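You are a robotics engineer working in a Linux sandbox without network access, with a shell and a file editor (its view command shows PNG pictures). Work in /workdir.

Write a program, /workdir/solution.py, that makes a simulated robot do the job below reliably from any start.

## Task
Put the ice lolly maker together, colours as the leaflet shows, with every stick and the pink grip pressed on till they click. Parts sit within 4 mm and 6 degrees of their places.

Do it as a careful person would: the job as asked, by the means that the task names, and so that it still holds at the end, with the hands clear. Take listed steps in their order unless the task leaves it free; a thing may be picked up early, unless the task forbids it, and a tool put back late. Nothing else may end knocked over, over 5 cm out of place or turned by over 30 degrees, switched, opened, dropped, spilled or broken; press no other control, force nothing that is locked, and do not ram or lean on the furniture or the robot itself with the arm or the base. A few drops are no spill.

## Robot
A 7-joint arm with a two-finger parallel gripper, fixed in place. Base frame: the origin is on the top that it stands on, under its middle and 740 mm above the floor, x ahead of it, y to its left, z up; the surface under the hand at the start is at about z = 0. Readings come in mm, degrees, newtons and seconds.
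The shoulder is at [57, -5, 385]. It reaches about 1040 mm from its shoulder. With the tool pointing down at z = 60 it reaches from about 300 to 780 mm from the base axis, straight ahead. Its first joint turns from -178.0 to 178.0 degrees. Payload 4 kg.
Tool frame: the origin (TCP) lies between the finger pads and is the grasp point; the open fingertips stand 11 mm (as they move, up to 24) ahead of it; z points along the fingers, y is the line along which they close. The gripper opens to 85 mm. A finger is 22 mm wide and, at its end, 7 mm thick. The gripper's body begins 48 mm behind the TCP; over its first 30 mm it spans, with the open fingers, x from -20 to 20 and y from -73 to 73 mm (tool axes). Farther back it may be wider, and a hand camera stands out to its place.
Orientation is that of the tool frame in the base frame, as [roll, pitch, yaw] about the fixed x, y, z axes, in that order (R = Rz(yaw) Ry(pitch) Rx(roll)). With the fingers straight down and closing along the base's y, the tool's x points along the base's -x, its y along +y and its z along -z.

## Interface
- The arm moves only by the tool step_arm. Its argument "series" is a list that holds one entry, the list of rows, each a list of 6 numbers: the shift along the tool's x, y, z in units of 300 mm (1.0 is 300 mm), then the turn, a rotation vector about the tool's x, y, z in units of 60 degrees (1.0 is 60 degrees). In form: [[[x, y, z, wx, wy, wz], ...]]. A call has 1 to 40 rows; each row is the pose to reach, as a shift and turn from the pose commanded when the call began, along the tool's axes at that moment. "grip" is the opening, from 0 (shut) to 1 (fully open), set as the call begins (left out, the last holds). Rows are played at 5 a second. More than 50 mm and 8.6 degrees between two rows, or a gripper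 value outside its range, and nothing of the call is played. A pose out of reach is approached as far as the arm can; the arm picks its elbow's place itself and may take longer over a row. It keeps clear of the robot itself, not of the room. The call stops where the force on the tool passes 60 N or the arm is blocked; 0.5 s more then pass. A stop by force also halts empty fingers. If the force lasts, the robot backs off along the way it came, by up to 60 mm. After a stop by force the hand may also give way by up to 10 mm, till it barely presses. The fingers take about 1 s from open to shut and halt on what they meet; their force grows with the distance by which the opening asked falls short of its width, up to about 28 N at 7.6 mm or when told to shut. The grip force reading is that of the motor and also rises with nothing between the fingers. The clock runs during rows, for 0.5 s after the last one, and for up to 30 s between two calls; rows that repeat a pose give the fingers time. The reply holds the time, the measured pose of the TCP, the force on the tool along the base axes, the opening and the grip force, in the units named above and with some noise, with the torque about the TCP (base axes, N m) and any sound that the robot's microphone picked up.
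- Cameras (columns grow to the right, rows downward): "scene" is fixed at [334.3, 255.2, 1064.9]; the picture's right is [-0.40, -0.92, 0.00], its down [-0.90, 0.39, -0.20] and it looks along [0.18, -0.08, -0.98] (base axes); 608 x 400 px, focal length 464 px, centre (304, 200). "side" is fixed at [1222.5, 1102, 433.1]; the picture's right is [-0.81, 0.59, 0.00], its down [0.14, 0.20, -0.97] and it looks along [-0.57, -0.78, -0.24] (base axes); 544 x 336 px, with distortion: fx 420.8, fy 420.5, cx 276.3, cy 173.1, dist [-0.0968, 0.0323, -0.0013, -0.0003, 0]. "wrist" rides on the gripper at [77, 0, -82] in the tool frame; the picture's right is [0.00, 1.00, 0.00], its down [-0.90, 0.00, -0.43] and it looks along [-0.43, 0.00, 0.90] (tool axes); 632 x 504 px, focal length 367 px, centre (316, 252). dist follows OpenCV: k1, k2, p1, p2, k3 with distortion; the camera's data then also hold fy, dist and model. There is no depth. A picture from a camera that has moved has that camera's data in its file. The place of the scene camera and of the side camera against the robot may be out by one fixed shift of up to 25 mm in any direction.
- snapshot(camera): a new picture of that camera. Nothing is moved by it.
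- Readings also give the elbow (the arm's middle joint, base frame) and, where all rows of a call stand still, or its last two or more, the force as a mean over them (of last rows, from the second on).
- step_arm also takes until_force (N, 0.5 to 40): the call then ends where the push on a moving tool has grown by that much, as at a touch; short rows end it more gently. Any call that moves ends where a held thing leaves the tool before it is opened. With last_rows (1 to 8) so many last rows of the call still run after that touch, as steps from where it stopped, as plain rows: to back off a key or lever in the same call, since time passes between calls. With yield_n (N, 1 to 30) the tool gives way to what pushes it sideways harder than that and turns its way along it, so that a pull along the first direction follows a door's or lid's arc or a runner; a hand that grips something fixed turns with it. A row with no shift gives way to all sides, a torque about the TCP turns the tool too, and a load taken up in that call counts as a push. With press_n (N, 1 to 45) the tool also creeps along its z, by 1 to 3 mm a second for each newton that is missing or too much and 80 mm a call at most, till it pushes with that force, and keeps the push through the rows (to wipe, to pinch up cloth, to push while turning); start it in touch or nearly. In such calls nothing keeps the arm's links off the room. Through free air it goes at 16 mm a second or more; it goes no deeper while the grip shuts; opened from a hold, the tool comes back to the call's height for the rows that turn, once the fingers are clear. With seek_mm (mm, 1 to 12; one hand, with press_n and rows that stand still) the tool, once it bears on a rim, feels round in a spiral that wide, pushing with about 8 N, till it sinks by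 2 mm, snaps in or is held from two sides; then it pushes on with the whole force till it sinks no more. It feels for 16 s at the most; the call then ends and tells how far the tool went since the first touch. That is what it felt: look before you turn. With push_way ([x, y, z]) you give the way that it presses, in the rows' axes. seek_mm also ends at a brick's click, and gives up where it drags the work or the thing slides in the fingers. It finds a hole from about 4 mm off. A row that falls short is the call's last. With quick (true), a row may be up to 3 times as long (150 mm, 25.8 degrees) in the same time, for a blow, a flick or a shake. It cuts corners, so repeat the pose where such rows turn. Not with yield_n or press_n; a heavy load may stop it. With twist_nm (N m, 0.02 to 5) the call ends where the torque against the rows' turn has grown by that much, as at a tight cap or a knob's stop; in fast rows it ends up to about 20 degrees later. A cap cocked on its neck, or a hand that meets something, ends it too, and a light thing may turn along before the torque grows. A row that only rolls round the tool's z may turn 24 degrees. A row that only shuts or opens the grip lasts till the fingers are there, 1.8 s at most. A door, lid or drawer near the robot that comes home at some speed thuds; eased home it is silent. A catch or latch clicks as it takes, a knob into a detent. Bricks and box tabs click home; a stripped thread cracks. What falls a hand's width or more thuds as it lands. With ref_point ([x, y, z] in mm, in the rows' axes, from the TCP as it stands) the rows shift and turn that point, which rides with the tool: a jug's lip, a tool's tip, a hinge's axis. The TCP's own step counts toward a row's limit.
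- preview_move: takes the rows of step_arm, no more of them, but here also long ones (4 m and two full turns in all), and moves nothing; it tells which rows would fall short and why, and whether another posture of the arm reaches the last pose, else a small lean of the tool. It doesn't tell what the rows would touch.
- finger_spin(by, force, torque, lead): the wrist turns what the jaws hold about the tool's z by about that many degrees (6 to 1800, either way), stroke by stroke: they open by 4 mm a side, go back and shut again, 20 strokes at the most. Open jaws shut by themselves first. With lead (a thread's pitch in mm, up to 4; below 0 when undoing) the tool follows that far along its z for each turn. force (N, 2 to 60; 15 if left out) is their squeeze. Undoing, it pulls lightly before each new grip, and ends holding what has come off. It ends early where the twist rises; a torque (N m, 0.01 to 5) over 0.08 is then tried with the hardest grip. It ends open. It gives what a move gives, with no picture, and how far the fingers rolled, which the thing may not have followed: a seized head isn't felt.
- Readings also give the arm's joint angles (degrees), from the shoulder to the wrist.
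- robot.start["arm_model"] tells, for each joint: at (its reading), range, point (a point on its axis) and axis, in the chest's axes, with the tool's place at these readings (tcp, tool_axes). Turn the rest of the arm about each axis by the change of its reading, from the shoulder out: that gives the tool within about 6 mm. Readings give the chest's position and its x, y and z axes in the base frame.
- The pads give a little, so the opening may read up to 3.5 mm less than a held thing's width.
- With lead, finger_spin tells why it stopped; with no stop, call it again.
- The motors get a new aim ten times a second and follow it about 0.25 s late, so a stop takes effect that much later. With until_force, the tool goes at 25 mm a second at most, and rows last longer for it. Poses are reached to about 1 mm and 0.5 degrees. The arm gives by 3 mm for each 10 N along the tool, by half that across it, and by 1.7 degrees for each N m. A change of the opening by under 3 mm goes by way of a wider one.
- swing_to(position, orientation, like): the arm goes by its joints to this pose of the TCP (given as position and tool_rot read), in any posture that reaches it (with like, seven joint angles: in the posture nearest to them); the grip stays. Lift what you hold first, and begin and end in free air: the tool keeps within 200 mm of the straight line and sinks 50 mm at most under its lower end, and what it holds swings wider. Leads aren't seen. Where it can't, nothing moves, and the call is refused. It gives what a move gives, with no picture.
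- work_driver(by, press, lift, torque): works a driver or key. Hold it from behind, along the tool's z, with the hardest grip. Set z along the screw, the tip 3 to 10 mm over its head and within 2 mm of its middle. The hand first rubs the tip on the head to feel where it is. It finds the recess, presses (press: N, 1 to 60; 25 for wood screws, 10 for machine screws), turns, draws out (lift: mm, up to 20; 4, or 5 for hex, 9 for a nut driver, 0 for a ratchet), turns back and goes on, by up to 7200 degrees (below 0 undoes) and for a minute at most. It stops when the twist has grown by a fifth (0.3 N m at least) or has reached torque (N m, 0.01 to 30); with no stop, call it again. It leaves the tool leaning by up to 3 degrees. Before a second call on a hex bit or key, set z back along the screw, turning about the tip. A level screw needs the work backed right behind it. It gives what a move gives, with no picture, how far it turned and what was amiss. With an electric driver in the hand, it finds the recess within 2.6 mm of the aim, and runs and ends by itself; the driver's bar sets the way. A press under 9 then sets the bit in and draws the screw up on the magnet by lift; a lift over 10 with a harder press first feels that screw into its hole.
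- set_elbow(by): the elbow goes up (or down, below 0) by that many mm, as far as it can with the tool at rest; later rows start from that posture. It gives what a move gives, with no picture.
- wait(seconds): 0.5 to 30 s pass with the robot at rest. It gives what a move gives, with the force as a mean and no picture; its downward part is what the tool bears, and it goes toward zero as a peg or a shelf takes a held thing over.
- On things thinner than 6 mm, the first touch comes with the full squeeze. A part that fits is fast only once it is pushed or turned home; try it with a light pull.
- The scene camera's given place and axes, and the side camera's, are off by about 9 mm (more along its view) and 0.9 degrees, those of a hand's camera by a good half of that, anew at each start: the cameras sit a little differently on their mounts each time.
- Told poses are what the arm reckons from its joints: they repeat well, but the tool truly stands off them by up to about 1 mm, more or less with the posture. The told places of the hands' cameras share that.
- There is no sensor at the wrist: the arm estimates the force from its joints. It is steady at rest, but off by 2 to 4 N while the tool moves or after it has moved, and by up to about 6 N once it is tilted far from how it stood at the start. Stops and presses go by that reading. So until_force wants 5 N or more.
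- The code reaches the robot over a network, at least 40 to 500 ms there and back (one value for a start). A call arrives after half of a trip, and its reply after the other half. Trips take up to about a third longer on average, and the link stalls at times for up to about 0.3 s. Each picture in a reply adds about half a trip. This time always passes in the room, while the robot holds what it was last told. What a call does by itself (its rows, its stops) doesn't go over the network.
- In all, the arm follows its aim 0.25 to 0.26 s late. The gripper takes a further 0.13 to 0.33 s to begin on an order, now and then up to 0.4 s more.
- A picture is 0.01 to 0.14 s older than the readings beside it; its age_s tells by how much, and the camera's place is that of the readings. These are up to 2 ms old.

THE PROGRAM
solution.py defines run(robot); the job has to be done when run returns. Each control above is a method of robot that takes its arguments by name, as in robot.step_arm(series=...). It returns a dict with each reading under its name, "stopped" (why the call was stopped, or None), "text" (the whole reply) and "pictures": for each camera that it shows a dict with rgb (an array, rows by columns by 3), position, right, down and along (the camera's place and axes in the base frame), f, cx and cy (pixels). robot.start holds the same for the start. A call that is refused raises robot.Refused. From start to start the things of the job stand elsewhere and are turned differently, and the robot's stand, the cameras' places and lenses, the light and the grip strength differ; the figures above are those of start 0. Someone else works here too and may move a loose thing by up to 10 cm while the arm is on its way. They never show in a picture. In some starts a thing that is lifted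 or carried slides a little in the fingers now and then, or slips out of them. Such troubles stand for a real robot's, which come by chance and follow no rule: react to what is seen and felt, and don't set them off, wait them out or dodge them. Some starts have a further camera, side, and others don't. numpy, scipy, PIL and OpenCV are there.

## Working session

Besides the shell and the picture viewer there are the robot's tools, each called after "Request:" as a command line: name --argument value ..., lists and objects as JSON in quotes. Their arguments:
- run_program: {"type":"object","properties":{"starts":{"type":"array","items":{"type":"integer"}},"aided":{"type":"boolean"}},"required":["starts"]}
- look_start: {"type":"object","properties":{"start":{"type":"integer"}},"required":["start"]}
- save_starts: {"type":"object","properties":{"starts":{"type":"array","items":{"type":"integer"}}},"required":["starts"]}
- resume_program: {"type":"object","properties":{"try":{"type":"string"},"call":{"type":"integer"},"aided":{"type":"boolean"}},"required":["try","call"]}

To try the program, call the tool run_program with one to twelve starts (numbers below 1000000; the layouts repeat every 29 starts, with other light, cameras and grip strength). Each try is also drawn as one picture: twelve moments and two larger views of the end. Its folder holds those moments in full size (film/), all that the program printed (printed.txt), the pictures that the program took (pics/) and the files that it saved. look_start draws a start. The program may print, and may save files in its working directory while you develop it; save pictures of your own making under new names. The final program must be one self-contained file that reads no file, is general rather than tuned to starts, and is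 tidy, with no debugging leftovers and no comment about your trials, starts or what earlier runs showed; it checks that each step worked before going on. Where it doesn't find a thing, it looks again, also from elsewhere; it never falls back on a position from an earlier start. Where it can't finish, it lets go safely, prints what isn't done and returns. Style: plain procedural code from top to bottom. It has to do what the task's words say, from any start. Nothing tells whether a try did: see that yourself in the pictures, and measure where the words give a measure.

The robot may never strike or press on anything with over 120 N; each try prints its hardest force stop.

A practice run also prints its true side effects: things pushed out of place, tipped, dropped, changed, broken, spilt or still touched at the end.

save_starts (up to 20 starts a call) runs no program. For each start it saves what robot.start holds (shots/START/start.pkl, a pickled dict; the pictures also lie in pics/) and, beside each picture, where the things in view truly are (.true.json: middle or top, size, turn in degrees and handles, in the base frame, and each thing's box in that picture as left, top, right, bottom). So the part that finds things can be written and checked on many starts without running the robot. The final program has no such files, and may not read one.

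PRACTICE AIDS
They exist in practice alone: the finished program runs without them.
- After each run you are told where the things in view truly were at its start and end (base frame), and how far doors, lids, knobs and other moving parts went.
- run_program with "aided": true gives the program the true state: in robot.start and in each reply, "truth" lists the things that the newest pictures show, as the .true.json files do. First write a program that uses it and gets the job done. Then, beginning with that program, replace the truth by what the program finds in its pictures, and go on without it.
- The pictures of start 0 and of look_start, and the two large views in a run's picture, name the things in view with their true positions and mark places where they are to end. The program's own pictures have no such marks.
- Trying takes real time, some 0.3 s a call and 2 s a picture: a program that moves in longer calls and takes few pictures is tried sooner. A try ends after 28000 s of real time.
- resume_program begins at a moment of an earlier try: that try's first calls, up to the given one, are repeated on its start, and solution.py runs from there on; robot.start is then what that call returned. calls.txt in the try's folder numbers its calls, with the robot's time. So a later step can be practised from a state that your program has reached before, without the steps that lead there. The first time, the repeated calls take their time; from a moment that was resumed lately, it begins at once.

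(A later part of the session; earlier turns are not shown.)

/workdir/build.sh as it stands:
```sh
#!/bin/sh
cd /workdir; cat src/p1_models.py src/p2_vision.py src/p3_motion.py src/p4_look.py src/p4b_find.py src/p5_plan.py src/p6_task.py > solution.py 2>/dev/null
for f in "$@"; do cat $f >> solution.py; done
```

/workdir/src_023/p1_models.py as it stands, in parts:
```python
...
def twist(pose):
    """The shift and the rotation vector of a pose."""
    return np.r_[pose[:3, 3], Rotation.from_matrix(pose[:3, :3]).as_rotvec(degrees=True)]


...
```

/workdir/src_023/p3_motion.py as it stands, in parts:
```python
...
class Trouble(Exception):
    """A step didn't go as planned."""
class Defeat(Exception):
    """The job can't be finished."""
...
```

```bash
cd /workdir && cat src/p4b_find.py src/p5_plan.py
```

```text
# ---------------------------------------------------------------- recognising parts

def attitudes(name):
    """Orientations that cover the ways in which a part may stand or lie."""
    if kind_of(name) == "deck":
        return about("z", np.arange(0, 180, 5))
    found = [about("z", np.arange(0, 180, 12))]
    for lean in (25, 50, 70, 88, 103, 118, 135, 158, 180):
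        headings = np.linspace(0, 360, 1 + int(24 * np.sin(np.radians(lean))), endpoint=False)
        found += [about("z", headings) @ about("x", lean) @ about("z", roll) for roll in range(0, 180, 30)]
    return np.concatenate(found)


def rack_slots(cell, name):
    if kind_of(name) == "stick":
        return [cell["board"] @ frame((*hole, 80)) for hole in STICK_HOLES + STICK_RACK]
    if kind_of(name) == "mould":
        return [cell["board"] @ frame((*hole, BOARD_TOP), (0, 0, 90)) for hole in MOULD_HOLES + MOULD_RACK]
    return []


def place_of(cell, name):
    """The pose that a part has once it is seated on what carries it."""
    hole = cell["plan"].get(colour_of(name), (0, 0))
    return cell["poses"][carrier_of(name)] @ frame((*hole, SEAT_HEIGHT[kind_of(name)]))


def slots(cell, name):
    """The poses that a part has in its rack and in the lolly maker."""
    return rack_slots(cell, name) + ([place_of(cell, name)] if carrier_of(name) in cell["seated"] else [])


def furniture_depths(cell, view):
    """The depth of the fixed things at every fourth pixel."""
    if "depths" not in view:
        rows, columns = (np.arange(0, size + 2, 4) for size in view["labels"].shape)
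        rays = rays_of(view, grid(rows, columns)[:, ::-1])
        view["depths"] = first_hit(view["camera"][:3, 3], rays, obstacles(cell, PARTS)).reshape(len(rows), -1)
    return view["depths"]


def evidence(cell, views, name, points, blur):
    """How much the views speak for each point lying within the part; blur is in mm."""
    worth = np.zeros(len(LABELS), np.float32)
    worth[[LABEL[colour] for colour in WOOD + NEUTRAL]] = -1.5
    worth[LABEL["other"]] = -0.5
    worth[LABEL[colour_of(name)]] = 1
    total = np.zeros(len(points), np.float32)
    for view in views:
        pixels, depth = project(view, points)
        sigma = np.clip(blur * view["focal"] / np.median(depth), 0.5, 30)
        in_sight = (depth > 20) & (depth < lookup(furniture_depths(cell, view), pixels / 4) + 3)
        total += in_sight * lookup(cv2.GaussianBlur(worth[view["labels"]], (0, 0), sigma), pixels)
    return total


def spaced(points, scores, distance, count):
    """The indices of the best points that keep this distance from each other."""
    picks, scores = [], np.array(scores, float)
    while len(picks) < count and np.isfinite(scores).any():
        picks.append(int(scores.argmax()))
        scores[norm(points - points[picks[-1]], axis=1) < distance] = -np.inf
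    return picks


def sightings(cell, views, name, count=7):
    """The places where the views show most of a part's colour, the likeliest first."""
    points = [np.zeros((0, 3))]
    for view in views:
        pixels = 4 * np.argwhere(view["labels"][::4, ::4] == LABEL[colour_of(name)])[:, ::-1]
        pixels = pixels[::1 + len(pixels) // 1500]
        points += [unproject(view, pixels, z) for z in range(8, 140, 8)]
    points = np.vstack(points)
    local = apply(inv(cell["board"]), points)
    on_bench = (abs(local[:, 0]) < 800) & (local[:, 1] > BENCH_Y[0]) & (local[:, 1] < BENCH_Y[1] + 90)
    points = points[on_bench]
    points = points[clearance(points[:, None], 0, obstacles(cell, PARTS), 5) > 2]
    if not len(points):
        return points
    size = np.ptp(shape_of(name)["skin"], axis=0).max()
    scores = evidence(cell, views, name, points, size / 20) - points[:, 2] / 1000
    return points[spaced(points, np.where(scores > 0, scores, -np.inf), size / 2, count)]


def guesses(cell, views, name, place, count=5):
    """The poses near a place in which the part's surface keeps best within its colour in all views."""
    shape = shape_of(name)
    skin = shape["skin"] - shape["core"]
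    radius = norm(skin, axis=1).max()
    voxel, half = radius / 18, 36
    points = place + grid(*[np.arange(-half, half + 1)] * 3) * voxel
    volume = evidence(cell, views, name, points, 2.5)
    likely = np.flatnonzero(volume > -0.5)
    volume[likely[clearance(points[likely, None], 0, obstacles(cell, PARTS), 1) < -voxel / 2]] = -2
    strides = np.array([(2 * half + 1) ** 2, 2 * half + 1, 1])

    def indices(offsets):
        return np.rint(offsets / voxel).astype(np.int32) @ strides

    def rate(poses):
        offsets = np.clip(apply(poses, skin) - place, -half * voxel, half * voxel)
        return volume[len(volume) // 2 + indices(offsets)].mean(-1)

    cores = grid(*[span(16, 2)] * 3) * voxel
    cores = cores[np.argsort(norm(cores, axis=1) / radius - volume[len(volume) // 2 + indices(cores)])[:300]]
    turns = attitudes(name)
    scores = volume[len(volume) // 2 + indices(cores)[:, None, None] + indices(apply(turns, skin))].mean(-1)
    poses = shifted(turns, place + cores[scores.argmax(0)])
    poses = poses[spaced(feature(poses), scores.max(0), 0.45 * radius, 4 * count)]
    random = np.random.default_rng(0)
    for size in (1, 0.7, 0.5, 0.35, 0.25):
        nudges = random.normal(size=(120, 6)) * size * np.repeat([voxel * 1.3, 3 if radius > 100 else 9], 3)
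        nudges[0] = 0
        trials = poses[:, None] @ frame(nudges[:, :3], nudges[:, 3:])
        poses = trials[np.arange(len(poses)), rate(trials).argmax(1)]
    return poses[spaced(feature(poses), rate(poses), 0.3 * radius, count)] @ frame(np.negative(shape["core"]))


def feature(poses):
    """Coordinates in which like poses lie close together, also if they are half a turn apart."""
    across = (poses[:, :3, 0, None] * poses[:, None, :3, 0]).reshape(-1, 9)
    return np.c_[poses[:, :3, 3], 50 * poses[:, :3, 2], 30 * across]


def floor_under(cell, point):
    x, y, _ = spot(inv(cell["board"]), point)
    return cell["board"][2, 3] + (BOARD_TOP if abs(x) < BOARD[0][1][0] and abs(y) < BOARD[0][1][1] else 0)


def lengths_of(views, name, pose, blockers):
    return np.array([agreement(view, name, pose, blockers) for view in views])


def in_slots(cell, views, name):
    """Fitted poses in the slots that show the part's colour, each with the trust that it deserves."""
    poses, skin = np.array(slots(cell, name)).reshape(-1, 4, 4), shape_of(name)["skin"]
    tops = apply(poses, skin[skin[:, 2] >= np.median(skin[:, 2])])
    for pose, top in zip(poses, tops):
        if evidence(cell, views, name, top, 0).mean() > 0.3:
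            yield fit_pose(views, name, pose, obstacles(cell, PARTS), (4, 3, 2), (1.5, 1.5, 0.7, 1, 1, 2)), 1.2


def near_place(cell, views, name, place):
    """Fitted poses near a place, each with the trust that it deserves."""
    shape, blockers, reaches = shape_of(name), obstacles(cell, PARTS), (11, 9, 7, 6, 5, 4, 3)
    for guess in guesses(cell, views, name, place):
        pose = fit_pose(views, name, guess, blockers, reaches)
        resting = -5 < clearance(apply(pose, shape["skin"]), 0, obstacles(cell, [name])) < 7
        yield pose, (1.0 if kind_of(name) == "stick" else 0.9) * (1.0 if resting else 0.6)
        if kind_of(name) != "stick":
            upright = level_pose(pose @ frame(shape["core"])) @ frame(np.negative(shape["core"]))
            upright[2, 3] = floor_under(cell, upright[:3, 3])
            yield fit_pose(views, name, upright, blockers, reaches, (20, 20, 0.7, 0.3, 0.3, 25)), 1.1


def recognise(cell, views, name, loose=True):
    """The pose that the views bear out best, or None."""
    for view in views:
        furniture_depths(cell, view)
    views = [without_twin(view, name) for view in views]
    blockers = obstacles(cell, PARTS)
    searches = [in_slots(cell, views, name)]
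    if loose:
        searches += [near_place(cell, views, name, place) for place in sightings(cell, views, name)]
    best = (70 if loose else 200), None
    for candidates in searches:
        for pose, trust in candidates:
            good, bad = lengths_of(views, name, pose, blockers).sum(0)
            if trust * good - 1.5 * bad > best[0] and good > 2 * bad:
                best = trust * good - 1.5 * bad, pose
        if best[0] > 280:
            break
    return best[1]


# ---------------------------------------------------------------- choosing grasps

# The ways to hold a part: the height and the turn of a frame midway between two faces (its y across them), their
# distance, their half sizes along its x and z, the points aimed at on them, the greatest lean of the hand, and a cost.
# With those that cost less than 1, the part can also be put in its seat.
HOLDS = {
    "deck": [(15, (0, 0, 90), 40, (8, 10), [(0, -1)], 48, 0), (15, (0, 0, 0), 22, (17, 10), [(0, -1)], 48, 0)],
    "mould": [(74, (0, 0, 0), 27.6, (14, 6), [(0, 0)], 128, 0), (74, (0, 0, 90), 50, (5, 6), [(0, 0)], 128, 0.5),
              (45, (0, 0, 90), 41.5, (4, 15), [(0, 0)], 128, 2), (45, (0, 0, 0), 22.7, (10, 15), [(0, 0)], 128, 2),
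              (15, (0, 0, 90), 38, (4, 15), [(0, 0), (0, -9)], 176, 3),
              (15, (0, 0, 0), 20.7, (10, 15), [(0, 0), (0, -9)], 176, 3)],
    "stick": [(22, (0, 0, 0), 12, (7, 16), [(0, -7), (0, -1), (0, 5)], 128, 0),
              (22, (0, 0, 90), 24, (1, 16), [(0, -7), (0, -1), (0, 5)], 128, 0.3),
              (2, (0, 0, 90), 52, (6, 2), [(0, 0)], 128, 1),
              (-28, (0, 0, 90), 12, (0.5, 20), [(0, 6), (0, -12)], 144, 2),
              (-28, (0, 0, 0), 2, (6, 20), [(0, 6), (0, -12)], 144, 4),
              (-1, (90, 0, 0), 10, (18, 10), grid((-23, -12, 12, 23), (-9, 0, 9)), 176, 2)],
    "grip": [(21, (0, 0, 0), 22, (17, 19), [(0, 3), (0, 11)], 128, 0),
             (48, (0, 0, 0), 18, (30, 4), [(0, 0)], 128, 0.5),
             (48, (0, 0, 90), 72, (4, 4), [(0, 0)], 128, 0.9),
             (19, (0, 0, 90), 40, (8, 17), [(0, -5)], 128, 2)],
}
RESTS = {"deck": [(0, 0, 0)], "mould": [(0, 0, 0), (86.6, 0, 0), (0, 84.1, 0)],
         "stick": [(102.5, 0, 0), (0, 110.5, 0)], "grip": [(0, 0, 0), (90, 0, 0)]}
ENTRY = {"deck": 62, "mould": 78, "stick": 66, "grip": 36}
STANDOFF, RELEASE_GAP = 70, 8
GRASPS = {}


def chosen(table, index):
    return {key: column[index] for key, column in table.items()}


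def joined(tables):
    return {key: np.concatenate([table[key] for table in tables]) for key in tables[0]}


def thinned(grasps, count):
    """The cheapest grasps that differ clearly from each other."""
    hands = grasps["hand"]
    return chosen(grasps, spaced(np.c_[70 * hands[:, :3, 1], 70 * hands[:, :3, 2], hands[:, :3, 3] / 2],
                                 -grasps["cost"], 8, count))


def hand_room(grasps, pose, gap, offsets, boxes):
    """The least clearance of each grasp's hand, opened by the gap, along offsets from the part's pose."""
    rooms = np.zeros(len(grasps["width"]))
    offsets = np.broadcast_to(offsets, (len(rooms),) + np.shape(offsets)[-2:])
    for width in np.unique(grasps["width"]):
        balls, every = hand_balls(min(width + gap, FULL_OPENING)), np.flatnonzero(grasps["width"] == width)
        for some in np.array_split(every, 1 + len(every) // 400):
            points = apply(pose @ grasps["hand"][some], balls[:, :3])[:, None] + offsets[some][:, :, None]
            rooms[some] = clearance(points, balls[:, 3], boxes, 10).min(1)
    return rooms


def grasps_of(name):
    """All the grasps in which the pads cover enough of a part and the hand keeps clear of it.

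    hand is the tool's pose in the part's frame as the fingers close, and firm is that pose once they have closed.
    """
    if kind_of(name) not in GRASPS:
        found = []
        for height, turn, width, (half_x, half_z), aims, most, cost in HOLDS[kind_of(name)]:
            heading, lean, aim, depth = grid((0, 180), span(most, 8), range(len(aims)), (-2, 0.5, 3, 6, 10, 14)).T
            hands = hand_pose(np.insert(aims, 1, 0, axis=1)[aim.astype(int)], heading, lean)
            hands = hands @ frame(np.outer(depth - fingertip(width), UP))
            face = grid(np.linspace(-half_x, half_x, 13), [0], np.linspace(-half_z, half_z, 21))
            x, _, z = np.moveaxis(apply(inv(hands), face), -1, 0)
            covered = (abs(x) < PAD_WIDTH / 2) & (z < fingertip(width)) & (z > fingertip(width) - PAD_LENGTH)
            weights = covered / np.maximum(covered.sum(1, keepdims=True), 1)
            extent = np.sqrt(np.maximum(weights @ np.square(face).sum(1) - np.square(weights @ face).sum(1), 0))
            overlap = np.where(covered, np.minimum(fingertip(width) - z, PAD_WIDTH / 2 - abs(x)), 0).max(1)
            costs = cost + 6 * np.square(np.maximum(1 - extent / 7, 0)) + 1.5 * np.maximum(5 - overlap, 0)
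            costs += 3 * np.maximum(1 - covered.mean(1) / 0.6, 0)
            if cost < 1:
                costs += np.square(lean / 70) + abs(weights @ face[:, 0]) / 4
            hands = frame((0, 0, height), turn) @ hands
            grasps = dict(hand=hands, firm=hands, width=np.full(len(hands), float(width)), cost=costs,
                          seats=np.full(len(hands), cost < 1))
            clear = hand_room(grasps, np.eye(4), 3, [[0, 0, 0]], shape_of(name)["boxes"]) > 1.2
            found.append(chosen(grasps, clear & (extent > 2.5) & (overlap > 2)))
        GRASPS[kind_of(name)] = joined(found)
    return GRASPS[kind_of(name)]


def askew(grasps):
    """The grasps with the hand turned a little, so that the part turns as the fingers close on it."""
    pivot = frame((0, 0, 18))
    return joined([dict(grasps, hand=grasps["hand"] @ pivot @ about(axis, angle) @ inv(pivot),
                        cost=grasps["cost"] + abs(angle) / 7)
                   for axis, size in (("x", 12), ("x", 26), ("z", 20)) for angle in (-size, size)])


def others(cell, name):
    """The boxes of all but this part, the board's plank and the bench top."""
    return [box for box in obstacles(cell, [name]) if box[1] is not BOARD[0][1] and box[1] is not BENCH[0][1]]


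def path_cost(cell, name, grasps, pose, gap, offsets, margin):
    """A cost for how near each grasp's hand comes to other things along the offsets; infinite if too near."""
    offsets = np.broadcast_to(offsets, (len(grasps["width"]),) + np.shape(offsets)[-2:])
    floors = placed(cell["board"], [BOARD[0], BENCH[0]])
    cost = np.zeros(len(offsets))
    for steps in (slice(0, 1), slice(1, None)):
        for boxes, least, ample in ((floors, 1.5, 3), (others(cell, name), margin, 9)):
            open_ = np.flatnonzero(np.isfinite(cost))
            if len(open_) and offsets[:, steps].size:
                room = hand_room(chosen(grasps, open_), pose, gap, offsets[open_, steps], boxes)
                near = np.where(room < least, np.inf, 4 * np.square(np.maximum(1 - room / ample, 0)))
                cost[open_] = np.maximum(cost[open_], near)
    return cost


def arm_cost(cell, paths, cost):
    """Adds the cost of the easiest posture along each path of hand poses, and of repeats; also gives the joints."""
    change = abs(paths[:, 1, None] - np.reshape(cell["tried"], (-1, 4, 4)))
    repeats = ((change[..., :3, 3].max(-1) < 20) & (change[..., :3, :3].max((-1, -2)) < 0.3)).sum(1)
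    joints, cost = np.zeros(paths.shape[:2] + (7,)), cost + 3 * np.square(repeats)
    open_ = np.flatnonzero(np.isfinite(cost))
    if len(open_):
        joints[open_], extra = choose_postures(paths[open_])
        elbow, wrist, _ = arm_chain(joints[open_])
        links = np.linspace(elbow, wrist, 5, axis=2)
        room = clearance(links, 55, obstacles(cell)[len(ROBOT_FOOT) - 1:]).min(1)
        cost[open_] += np.where(room > 10, extra, np.inf) + np.power((180 - tilt(paths[open_, -1])) / 70, 3)
    return cost, joints


def ways_out(cell, name, pose):
    """Paths of offsets along which a part can be taken from where it lies, the simplest first."""
    straight_up = np.outer(np.linspace(0, ENTRY[kind_of(name)] + 10, 7), UP)
    if tilt(pose) < 30 and any(norm((slot - pose)[:2, 3]) < 20 for slot in slots(cell, name)):
        return [straight_up]
    skin, boxes = apply(pose, shape_of(name)["skin"]), others(cell, name)
    least = min(clearance(skin, 0, boxes), 1.5 if name != DECK else 15) - 1
    slides = [spot(about("z", angle), (length, 0, 0)) + 4 * UP
              for length in (12, 28, 48, 75) for angle in range(0, 360, 30)]
    found = []
    for aside in [0 * UP] + slides:
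        path = np.vstack([np.linspace(0 * UP, aside, 16), np.linspace(aside, aside + 70 * UP, 16)[1:]])
        if clearance(skin + path[:, None], 0, boxes).min() > least:
            found.append(path[::5])
    return found[:6] or [straight_up]


def taking(cell, name, pose, grasps, margin):
    """The ways to take a part from this pose, coming in along the fingers or from above: a table with costs."""
    shut = grasps["cost"] + path_cost(cell, name, grasps, pose, 0, [[0, 0, 0]], margin)
    grasps = chosen(dict(grasps, cost=shut), np.repeat(np.flatnonzero(np.isfinite(shut)), 2))
    hands, count = pose @ grasps["hand"], len(grasps["cost"])
    way_in = -STANDOFF * hands[:, :3, 2]
    way_in[1::2] = STANDOFF * UP
    offsets = way_in[:, None] * np.array([0, 0.11, 0.26, 0.43, 0.7, 1])[:, None]
    entering, gaps, own = np.full(count, np.inf), np.zeros(count), placed(pose, shape_of(name)["boxes"])
    for gap, extra in ((18, 0), (9, 1.5)):
        open_ = np.flatnonzero(entering > extra)
        open_ = open_[hand_room(chosen(grasps, open_), pose, gap, offsets[open_], own) > 1]
        cost = extra + path_cost(cell, name, chosen(grasps, open_), pose, gap, offsets[open_], margin)
        better = cost < entering[open_]
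        entering[open_[better]], gaps[open_[better]] = cost[better], gap
    leaving, way_out = np.full(count, np.inf), np.zeros((count, 7, 3))
    for rank, path in enumerate(ways_out(cell, name, pose)):
        open_ = np.flatnonzero(np.isfinite(entering) & (leaving > 1 + rank))
        cost = rank + path_cost(cell, name, chosen(grasps, open_), pose, 0, path[1:], margin) / 2
        better = cost < leaving[open_]
        leaving[open_[better]], way_out[open_[better]] = cost[better], path
    paths = shifted(np.repeat(hands[:, None], 4, 1), np.stack([way_in, 0 * way_in, way_out[:, 3], way_out[:, 6]], 1))
    sight = unit(spot(inv(paths[:, 0] @ cell["mount"]), spot(pose, shape_of(name)["core"])))
    cost = grasps["cost"] + entering + leaving + np.where(sight[:, 2] < 0.87, 2.5, 0) + 0.5 * (np.arange(count) % 2)
    cost, joints = arm_cost(cell, paths, cost)
    return chosen(dict(grasps, cost=cost, gap=gaps, way_in=way_in, way_out=way_out, joints=joints[:, 0]),
                  np.isfinite(cost))


def putting(cell, name, goal, grasps, margin):
    """For each grasp, the best way to bring the part down onto the goal or its twin: a table with costs."""
    grasps, count = dict(grasps, hand=grasps["firm"]), len(grasps["width"])
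    plans = dict(cost=np.full(count, np.inf), goal=np.zeros((count, 4, 4)), joints=np.zeros((count, 7)))
    offsets = np.outer(np.linspace(0, ENTRY[kind_of(name)], 5), UP)
    for twin in (goal, goal @ about("z", 180)):
        paths = shifted(np.repeat((twin @ grasps["hand"])[:, None], 2, 1), offsets[[-1, 0]])
        cost, joints = arm_cost(cell, paths, path_cost(cell, name, grasps, twin, RELEASE_GAP, offsets, margin))
        better = cost < plans["cost"]
        plans["cost"][better], plans["goal"][better], plans["joints"][better] = cost[better], twin, joints[better, 0]
    return plans


def fit_for_seat(cell, name, margin):
    """The grasps with which a part can be put in its place, with that cost added."""
    grasps = chosen(grasps_of(name), grasps_of(name)["seats"])
    goal = shifted(place_of(cell, name), (2 if kind_of(name) == "mould" else 0) * UP)
    cost = grasps["cost"] + putting(cell, name, goal, grasps, margin)["cost"]
    return chosen(dict(grasps, cost=cost), np.isfinite(cost))


def best_of(plans):
    """The cheapest row of a table, or None."""
    return chosen(plans, plans["cost"].argmin()) if np.isfinite(plans["cost"]).any() else None


# ---------------------------------------------------------------- setting parts down on the way

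def free_places(cell, name, count=2):
    """Level places within easy reach that show bare wood and have room all round."""
    size = np.ptp(shape_of(name)["skin"], axis=0).max() / 2
    local = grid(*(np.arange(low + size + 30, high, 25) for low, high in (BENCH_X, BENCH_Y)), [0])
    points = apply(cell["board"], local)
    points[:, 2] = [floor_under(cell, point) for point in points]
    ring = spot(about("z", np.arange(0, 360, 30)), (1, 0, 0))
    round_it = points[:, None] + np.vstack([ring * size / 2, ring * (size + 20)])
    wood = np.zeros(round_it.shape[:2], bool)
    for view in cell["overview"]:
        pixels, depth = project(view, round_it)
        wood |= np.isin(labels_at(view, pixels), [LABEL[colour] for colour in WOOD]) & (depth > 50)
    edge = abs((abs(local[:, :2]) - BOARD[0][1][:2]).max(1))
    room = clearance(points[:, None] + 30 * UP, 0, others(cell, name), 200) - size
    reach = norm(points[:, :2] - SHOULDER[:2], axis=1)
    cost = abs(reach - 520) / 60 + np.maximum(130 - room, 0) / 25 + np.maximum(size + 90 - edge, 0) / 40
    cost += norm(points - cell["poses"][STAND][:3, 3], axis=1) / 500
    cost += np.maximum(170 - (local[:, :2] - BENCH_CORNER).min(1), 0) / 30
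    cost[(wood.mean(1) < 0.95) | (edge < size + 12) | (room < 25)] = np.inf
    return points[spaced(points, -cost, 150, count)]


def stages(cell, name, in_rack=True):
    """Groups of like poses in which a part can be set down: in free holes of its rack, and on the bench."""
    taken = [pose[:3, 3] for other, pose in cell["poses"].items() if other != name]
    groups = [[slot] for slot in rack_slots(cell, name) if in_rack and norm(taken - slot[:3, 3], axis=1).min() > 45]
    shape, places = shape_of(name), free_places(cell, name)
    for turn in RESTS[kind_of(name)] if len(places) else []:
        rest = frame(turn=turn) @ frame(np.negative(shape["core"]))
        rest[2, 3] -= apply(rest, np.vstack(shape["solids"] or [corners(shape["boxes"][0])]))[:, 2].min()
        groups.append([shifted(about("z", heading) @ rest, place) for place in places for heading in range(0, 360, 30)])
    return groups


def good_stages(cell, name, onward, margin):
    """The stages from which one of the onward grasps can take the part, each with the cost of that."""
    found = []
    for group in stages(cell, name):
        cost = onward["cost"] + path_cost(cell, name, onward, group[0], 9, [[0, 0, 0]], margin)
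        grasps = thinned(dict(onward, cost=cost), 16)
        rated = [(taking(cell, name, pose, grasps, margin)["cost"].min(initial=np.inf), pose) for pose in group]
        found += sorted(rated, key=lambda stage: stage[0])[:10]
    return [stage for stage in found if np.isfinite(stage[0])]


def staging(cell, name, grasps, options, margin):
    """For each grasp, the best way to set the part down on one of the stages: a table with costs."""
    tables = []
    for cost, pose in options:
        plans = putting(cell, name, shifted(pose, 2 * UP), grasps, margin)
        tables.append(dict(plans, cost=plans["cost"] + cost))
    count = len(grasps["cost"])
    return chosen(joined(tables), count * np.argmin([table["cost"] for table in tables], 0) + np.arange(count))


def plan_staging(cell, name, options, margin):
    """The best way to take a part from where it lies to one of the stages, or None."""
    best = None
    for grasps in (grasps_of(name), askew(grasps_of(name))) if options else ():
        takes = thinned(taking(cell, name, cell["poses"][name], grasps, margin), 60)
        plan = best_of(dict(takes, cost=takes["cost"] + staging(cell, name, takes, options, margin)["cost"]))
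        if plan and (not best or plan["cost"] < best["cost"]):
            best = dict(plan, stages=options)
        if best and best["cost"] < 9 + min(cost for cost, _ in options):
            break
    return best


# ---------------------------------------------------------------- parts that are hard to get at

def can_take(cell, name, pose):
    plain = grasps_of(name)
    return any(len(taking(cell, name, pose, grasps, 0.5)["cost"]) for grasps in (plain, askew(plain)))


def plan_clearing(cell, name):
    """The part to set down elsewhere, this one or a loose one in its way, and how to take it; or None."""
    pose = cell["poses"][name]
    gaps = {other: clearance(apply(pose, shape_of(name)["skin"]), 0, placed(there, shape_of(other)["boxes"]), 100)
            for other, there in cell["poses"].items() if other not in cell["seated"] and other != name}
    for other in [name] + sorted((other for other in gaps if gaps[other] < 80), key=gaps.get):
        rest = {third: there for third, there in cell["poses"].items() if third != other}
        if gaps.get(other, 0) < 25 or can_take(dict(cell, poses=rest), name, pose):
            anywhere = [(0, stage) for group in stages(cell, other, other == name) for stage in group]
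            staged = plan_staging(cell, other, anywhere, 0.5)
            if staged:
                return other, staged
    return None


def shifts(cell, name):
    """The level shifts that a part is free to make and that leave it no worse off, with a cost for where each ends."""
    pose, shape = cell["poses"][name], shape_of(name)
    skin, core = apply(pose, shape["skin"]), spot(pose, shape["core"])
    boxes = [box for box in obstacles(cell, [name]) if corners(box)[:, 2].max() > skin[:, 2].min() + 3]
    ways = np.vstack([0 * UP] + [spot(about("z", np.arange(0, 360, 20)), (length, 0, 0)) for length in (35, 75)])
    path = skin + np.linspace(0.1 * ways, ways, 10, axis=1)[:, :, None]
    overlap = min(clearance(skin, 0, boxes), 2) - clearance(path, 0, boxes).min(1)
    columns = path[:, -1, :, None] + np.outer(np.arange(0, 80, 10), UP)
    cost = (60 - clearance(columns, 0, boxes, 60).mean(1)) / 4 + np.maximum(overlap, 0)
    cost += np.square((norm((core + ways - SHOULDER)[:, :2], axis=1) - 520) / 100)
    cost += np.maximum(120 - (apply(inv(cell["board"]), core + ways)[:, :2] - BENCH_CORNER).min(1), 0) / 5
    useful = (overlap < 4) & (cost < cost[0] + 1) & ways.any(1)
    return ways[useful], cost[useful]


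def plan_push(cell, name):
    """The best way to push a part into the open with the shut fingers, or None."""
    pose, shape = cell["poses"][name], shape_of(name)
    skin, core = apply(pose, shape["skin"]), spot(pose, shape["core"])
    ways, ends = shifts(cell, name)
    way, aside, rise, heading, lean = grid(range(len(ways)), span(32, 16), (4, 14, 30), range(0, 360, 30),
                                           (-25, 0, 25, 45)).T
    ways, ends = ways[way.astype(int)], ends[way.astype(int)]
    ahead, left = unit(ways), np.cross(UP, unit(ways))
    tips = np.r_[core[:2], skin[:, 2].min()] + aside[:, None] * left + np.outer(rise, UP)
    along, across, above = np.einsum("ank,nmk->anm", [ahead, left, 0 * left + UP], skin - tips[:, None])
    behind = np.where((abs(across) < 16) & (above > -2), -along, 0).max(1) + PAD_WIDTH / 2 + 5
    tips += np.outer(PAD_WIDTH / 2 * np.sin(np.radians(abs(lean))), UP) - behind[:, None] * ahead
    hands = hand_pose(tips, heading, lean) @ frame((0, 0, -fingertip(0)))
    plans = dict(hand=inv(pose) @ hands, width=0 * way, gap=0 * way, way_in=0 * ways + STANDOFF * UP,
                 way=ways + 6 * ahead)
    offsets = np.concatenate([np.linspace(0 * ways, plans[end], 5, axis=1) for end in ("way_in", "way")], 1)
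    met = ((abs(across) < 8) & (above > 3)).any(1)
    plans = chosen(dict(plans, offsets=offsets, cost=ends + abs(aside) / 8 + rise / 10 + abs(lean) / 20), met)
    plans = chosen(plans, hand_room(plans, pose, 0, plans["offsets"][:, :3], placed(pose, shape["boxes"])) > 1.5)
    cost = plans["cost"] + path_cost(cell, name, plans, pose, 0, plans["offsets"], 1)
    paths = shifted(np.repeat((pose @ plans["hand"])[:, None], 3, 1), plans["offsets"][:, [4, 0, 9]])
    cost, joints = arm_cost(cell, paths, cost)
    for index in spaced(plans["way"], -cost, 30, 4):
        if can_take(cell, name, shifted(pose, plans["way"][index])):
            cost[index] -= 10
            break
    return best_of(dict(plans, cost=cost, joints=joints[:, 0]))
```

```bash
cd /workdir && cat > retry.py <<'EOF'


_survey, _count = survey, [0]
def survey(cell, picture, least):
    _count[0] += 1
    if _count[0] == 1:
        raise Trouble("forced before")
    views = _survey(cell, picture, least)
    print("survey", _count[0], twist(cell["board"]).round(1))
    if _count[0] == 2:
        cell["lowest_look"] = 215
        raise Trouble("forced after")
    return views
def assemble(cell):
    print(sorted(cell["poses"]))
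    raise Defeat("test over")
EOF
./build.sh retry.py
```

```text
(no output)
```

Request:
run_program --starts '[217,205]' --aided true

```text
start 217: the program ran to its end; ended at 113 s after 50 calls; force stops 0; side effects: none; picture: runs/025_start217/film.png
truly, at the start (base frame, mm): pale blue deck plate middle [305.0, 797.0, 33.0], turned 0.0 degrees; red lolly mould middle [220.0, 615.0, 60.0], turned 0.0 degrees; orange lolly mould middle [220.0, 680.0, 60.0], turned 0.0 degrees; yellow lolly mould middle [380.0, 615.0, 60.0], turned 0.0 degrees; green lolly mould middle [300.0, 680.0, 60.0], turned 0.0 degrees; blue lolly mould middle [380.0, 680.0, 60.0], turned 0.0 degrees; purple lolly mould middle [349.0, 334.0, 60.0], turned -7.0 degrees; red lolly stick middle [300.0, 195.0, 74.0], turned -90.0 degrees; orange lolly stick middle [389.0, 557.0, 36.0], turned -108.0 degrees; yellow lolly stick middle [316.0, 41.0, 38.0], turned 11.0 degrees; green lolly stick middle [444.0, 326.0, 18.0], turned -86.0 degrees; blue lolly stick middle [350.0, 433.0, 36.0], turned -144.0 degrees; purple lolly stick middle [426.0, 114.0, 38.0], turned 71.0 degrees; pink carrying grip middle [228.0, 84.0, 48.0], turned 3.0 degrees; white lolly stand middle [235.0, 455.0, 82.0], turned -90.0 degrees; walnut drying board middle [290.0, 455.0, 40.0], turned -90.0 degrees
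truly, at the end (base frame, mm): pale blue deck plate middle [305.0, 797.0, 33.0], turned 0.0 degrees; red lolly mould middle [220.0, 615.0, 60.0], turned 0.0 degrees; orange lolly mould middle [220.0, 680.0, 60.0], turned 0.0 degrees; yellow lolly mould middle [380.0, 615.0, 60.0], turned 0.0 degrees; green lolly mould middle [300.0, 680.0, 60.0], turned 0.0 degrees; blue lolly mould middle [380.0, 680.0, 60.0], turned 0.0 degrees; purple lolly mould middle [349.0, 334.0, 60.0], turned -7.0 degrees; red lolly stick middle [300.0, 195.0, 74.0], turned -90.0 degrees; orange lolly stick middle [389.0, 557.0, 36.0], turned -108.0 degrees; yellow lolly stick middle [316.0, 41.0, 38.0], turned 11.0 degrees; green lolly stick middle [444.0, 326.0, 18.0], turned -86.0 degrees; blue lolly stick middle [350.0, 433.0, 36.0], turned -144.0 degrees; purple lolly stick middle [426.0, 114.0, 38.0], turned 71.0 degrees; pink carrying grip middle [228.0, 84.0, 48.0], turned 3.0 degrees; white lolly stand middle [235.0, 455.0, 82.0], turned -90.0 degrees; walnut drying board middle [290.0, 455.0, 40.0], turned -90.0 degrees
Looking again: forced before.
survey 2 [ 2.896e+02  4.556e+02  3.000e-01 -0.000e+00  0.000e+00 -9.000e+01]
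Looking again: forced after.
survey 3 [ 2.896e+02  4.555e+02 -1.000e-01 -0.000e+00 -0.000e+00 -9.000e+01]
['blue mould', 'blue stick', 'green mould', 'green stick', 'orange mould', 'orange stick', 'pale deck', 'pink grip', 'purple mould', 'purple stick', 'red mould', 'red stick', 'white stand', 'yellow mould', 'yellow stick']
Stopped: test over.
Not in place: pale deck, red mould, orange mould, yellow mould, green mould, blue mould, purple mould, red stick, orange stick, yellow stick, green stick, blue stick, purple stick, pink grip

start 205: the program ran to its end; ended at 104 s after 36 calls; force stops 0; side effects: none; picture: runs/025_start205/film.png
truly, at the start (base frame, mm): pale blue deck plate middle [779.0, 348.0, 33.0], turned -45.0 degrees; red lolly mould middle [590.0, 279.0, 60.0], turned -45.0 degrees; orange lolly mould middle [636.0, 325.0, 60.0], turned -45.0 degrees; yellow lolly mould middle [704.0, 166.0, 60.0], turned -45.0 degrees; green lolly mould middle [611.0, 35.0, 60.0], turned -146.0 degrees; blue lolly mould middle [644.0, 124.0, 60.0], turned 85.0 degrees; purple lolly mould middle [647.0, 223.0, 60.0], turned -45.0 degrees; red lolly stick middle [578.0, 87.0, 36.0], turned 21.0 degrees; orange lolly stick middle [460.0, -64.0, 74.0], turned -135.0 degrees; yellow lolly stick middle [361.0, 35.0, 74.0], turned -135.0 degrees; green lolly stick middle [313.0, -154.0, 36.0], turned 139.0 degrees; blue lolly stick middle [222.0, -107.0, 36.0], turned -15.0 degrees; purple lolly stick middle [362.0, -180.0, 36.0], turned -179.0 degrees; pink carrying grip middle [267.0, 10.0, 48.0], turned -142.0 degrees; white lolly stand middle [488.0, 155.0, 82.0], turned -135.0 degrees; walnut drying board middle [527.0, 117.0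, 40.0], turned -135.0 degrees
truly, at the end (base frame, mm): pale blue deck plate middle [779.0, 348.0, 33.0], turned -45.0 degrees; red lolly mould middle [590.0, 279.0, 60.0], turned -45.0 degrees; orange lolly mould middle [636.0, 325.0, 60.0], turned -45.0 degrees; yellow lolly mould middle [704.0, 166.0, 60.0], turned -45.0 degrees; green lolly mould middle [611.0, 35.0, 60.0], turned -146.0 degrees; blue lolly mould middle [644.0, 124.0, 60.0], turned 85.0 degrees; purple lolly mould middle [647.0, 223.0, 60.0], turned -45.0 degrees; red lolly stick middle [578.0, 87.0, 36.0], turned 21.0 degrees; orange lolly stick middle [460.0, -64.0, 74.0], turned -135.0 degrees; yellow lolly stick middle [361.0, 35.0, 74.0], turned -135.0 degrees; green lolly stick middle [313.0, -154.0, 36.0], turned 139.0 degrees; blue lolly stick middle [222.0, -107.0, 36.0], turned -15.0 degrees; purple lolly stick middle [362.0, -180.0, 36.0], turned -179.0 degrees; pink carrying grip middle [267.0, 10.0, 48.0], turned -142.0 degrees; white lolly stand middle [488.0, 155.0, 82.0], turned -135.0 degrees; walnut drying board middle [527.0, 117.0, 40.0], turned -135.0 degrees
Looking again: forced before.
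survey 2 [ 5.265e+02  1.171e+02  5.000e-01 -0.000e+00 -0.000e+00 -1.350e+02]
Looking again: forced after.
survey 3 [ 526.4  117.     1.1   -0.    -0.  -135. ]
['blue mould', 'blue stick', 'green mould', 'green stick', 'orange mould', 'orange stick', 'pale deck', 'pink grip', 'purple mould', 'purple stick', 'red mould', 'red stick', 'white stand', 'yellow mould', 'yellow stick']
Stopped: test over.
Not in place: pale deck, red mould, orange mould, yellow mould, green mould, blue mould, purple mould, red stick, orange stick, yellow stick, green stick, blue stick, purple stick, pink grip
```

```bash
cd /workdir && ./build.sh && python3 unused.py | grep -v shadows; awk 'length>120' solution.py; grep -n "truth\|pickle\|open(" solution.py; md5sum solution.py; rm -rf src_026; cp -r src src_026; cp solution.py solution_026.py
```

```text
unused top ['run']
5c7558f104cd61c1ccd5648ea8b63b6b  solution.py
```

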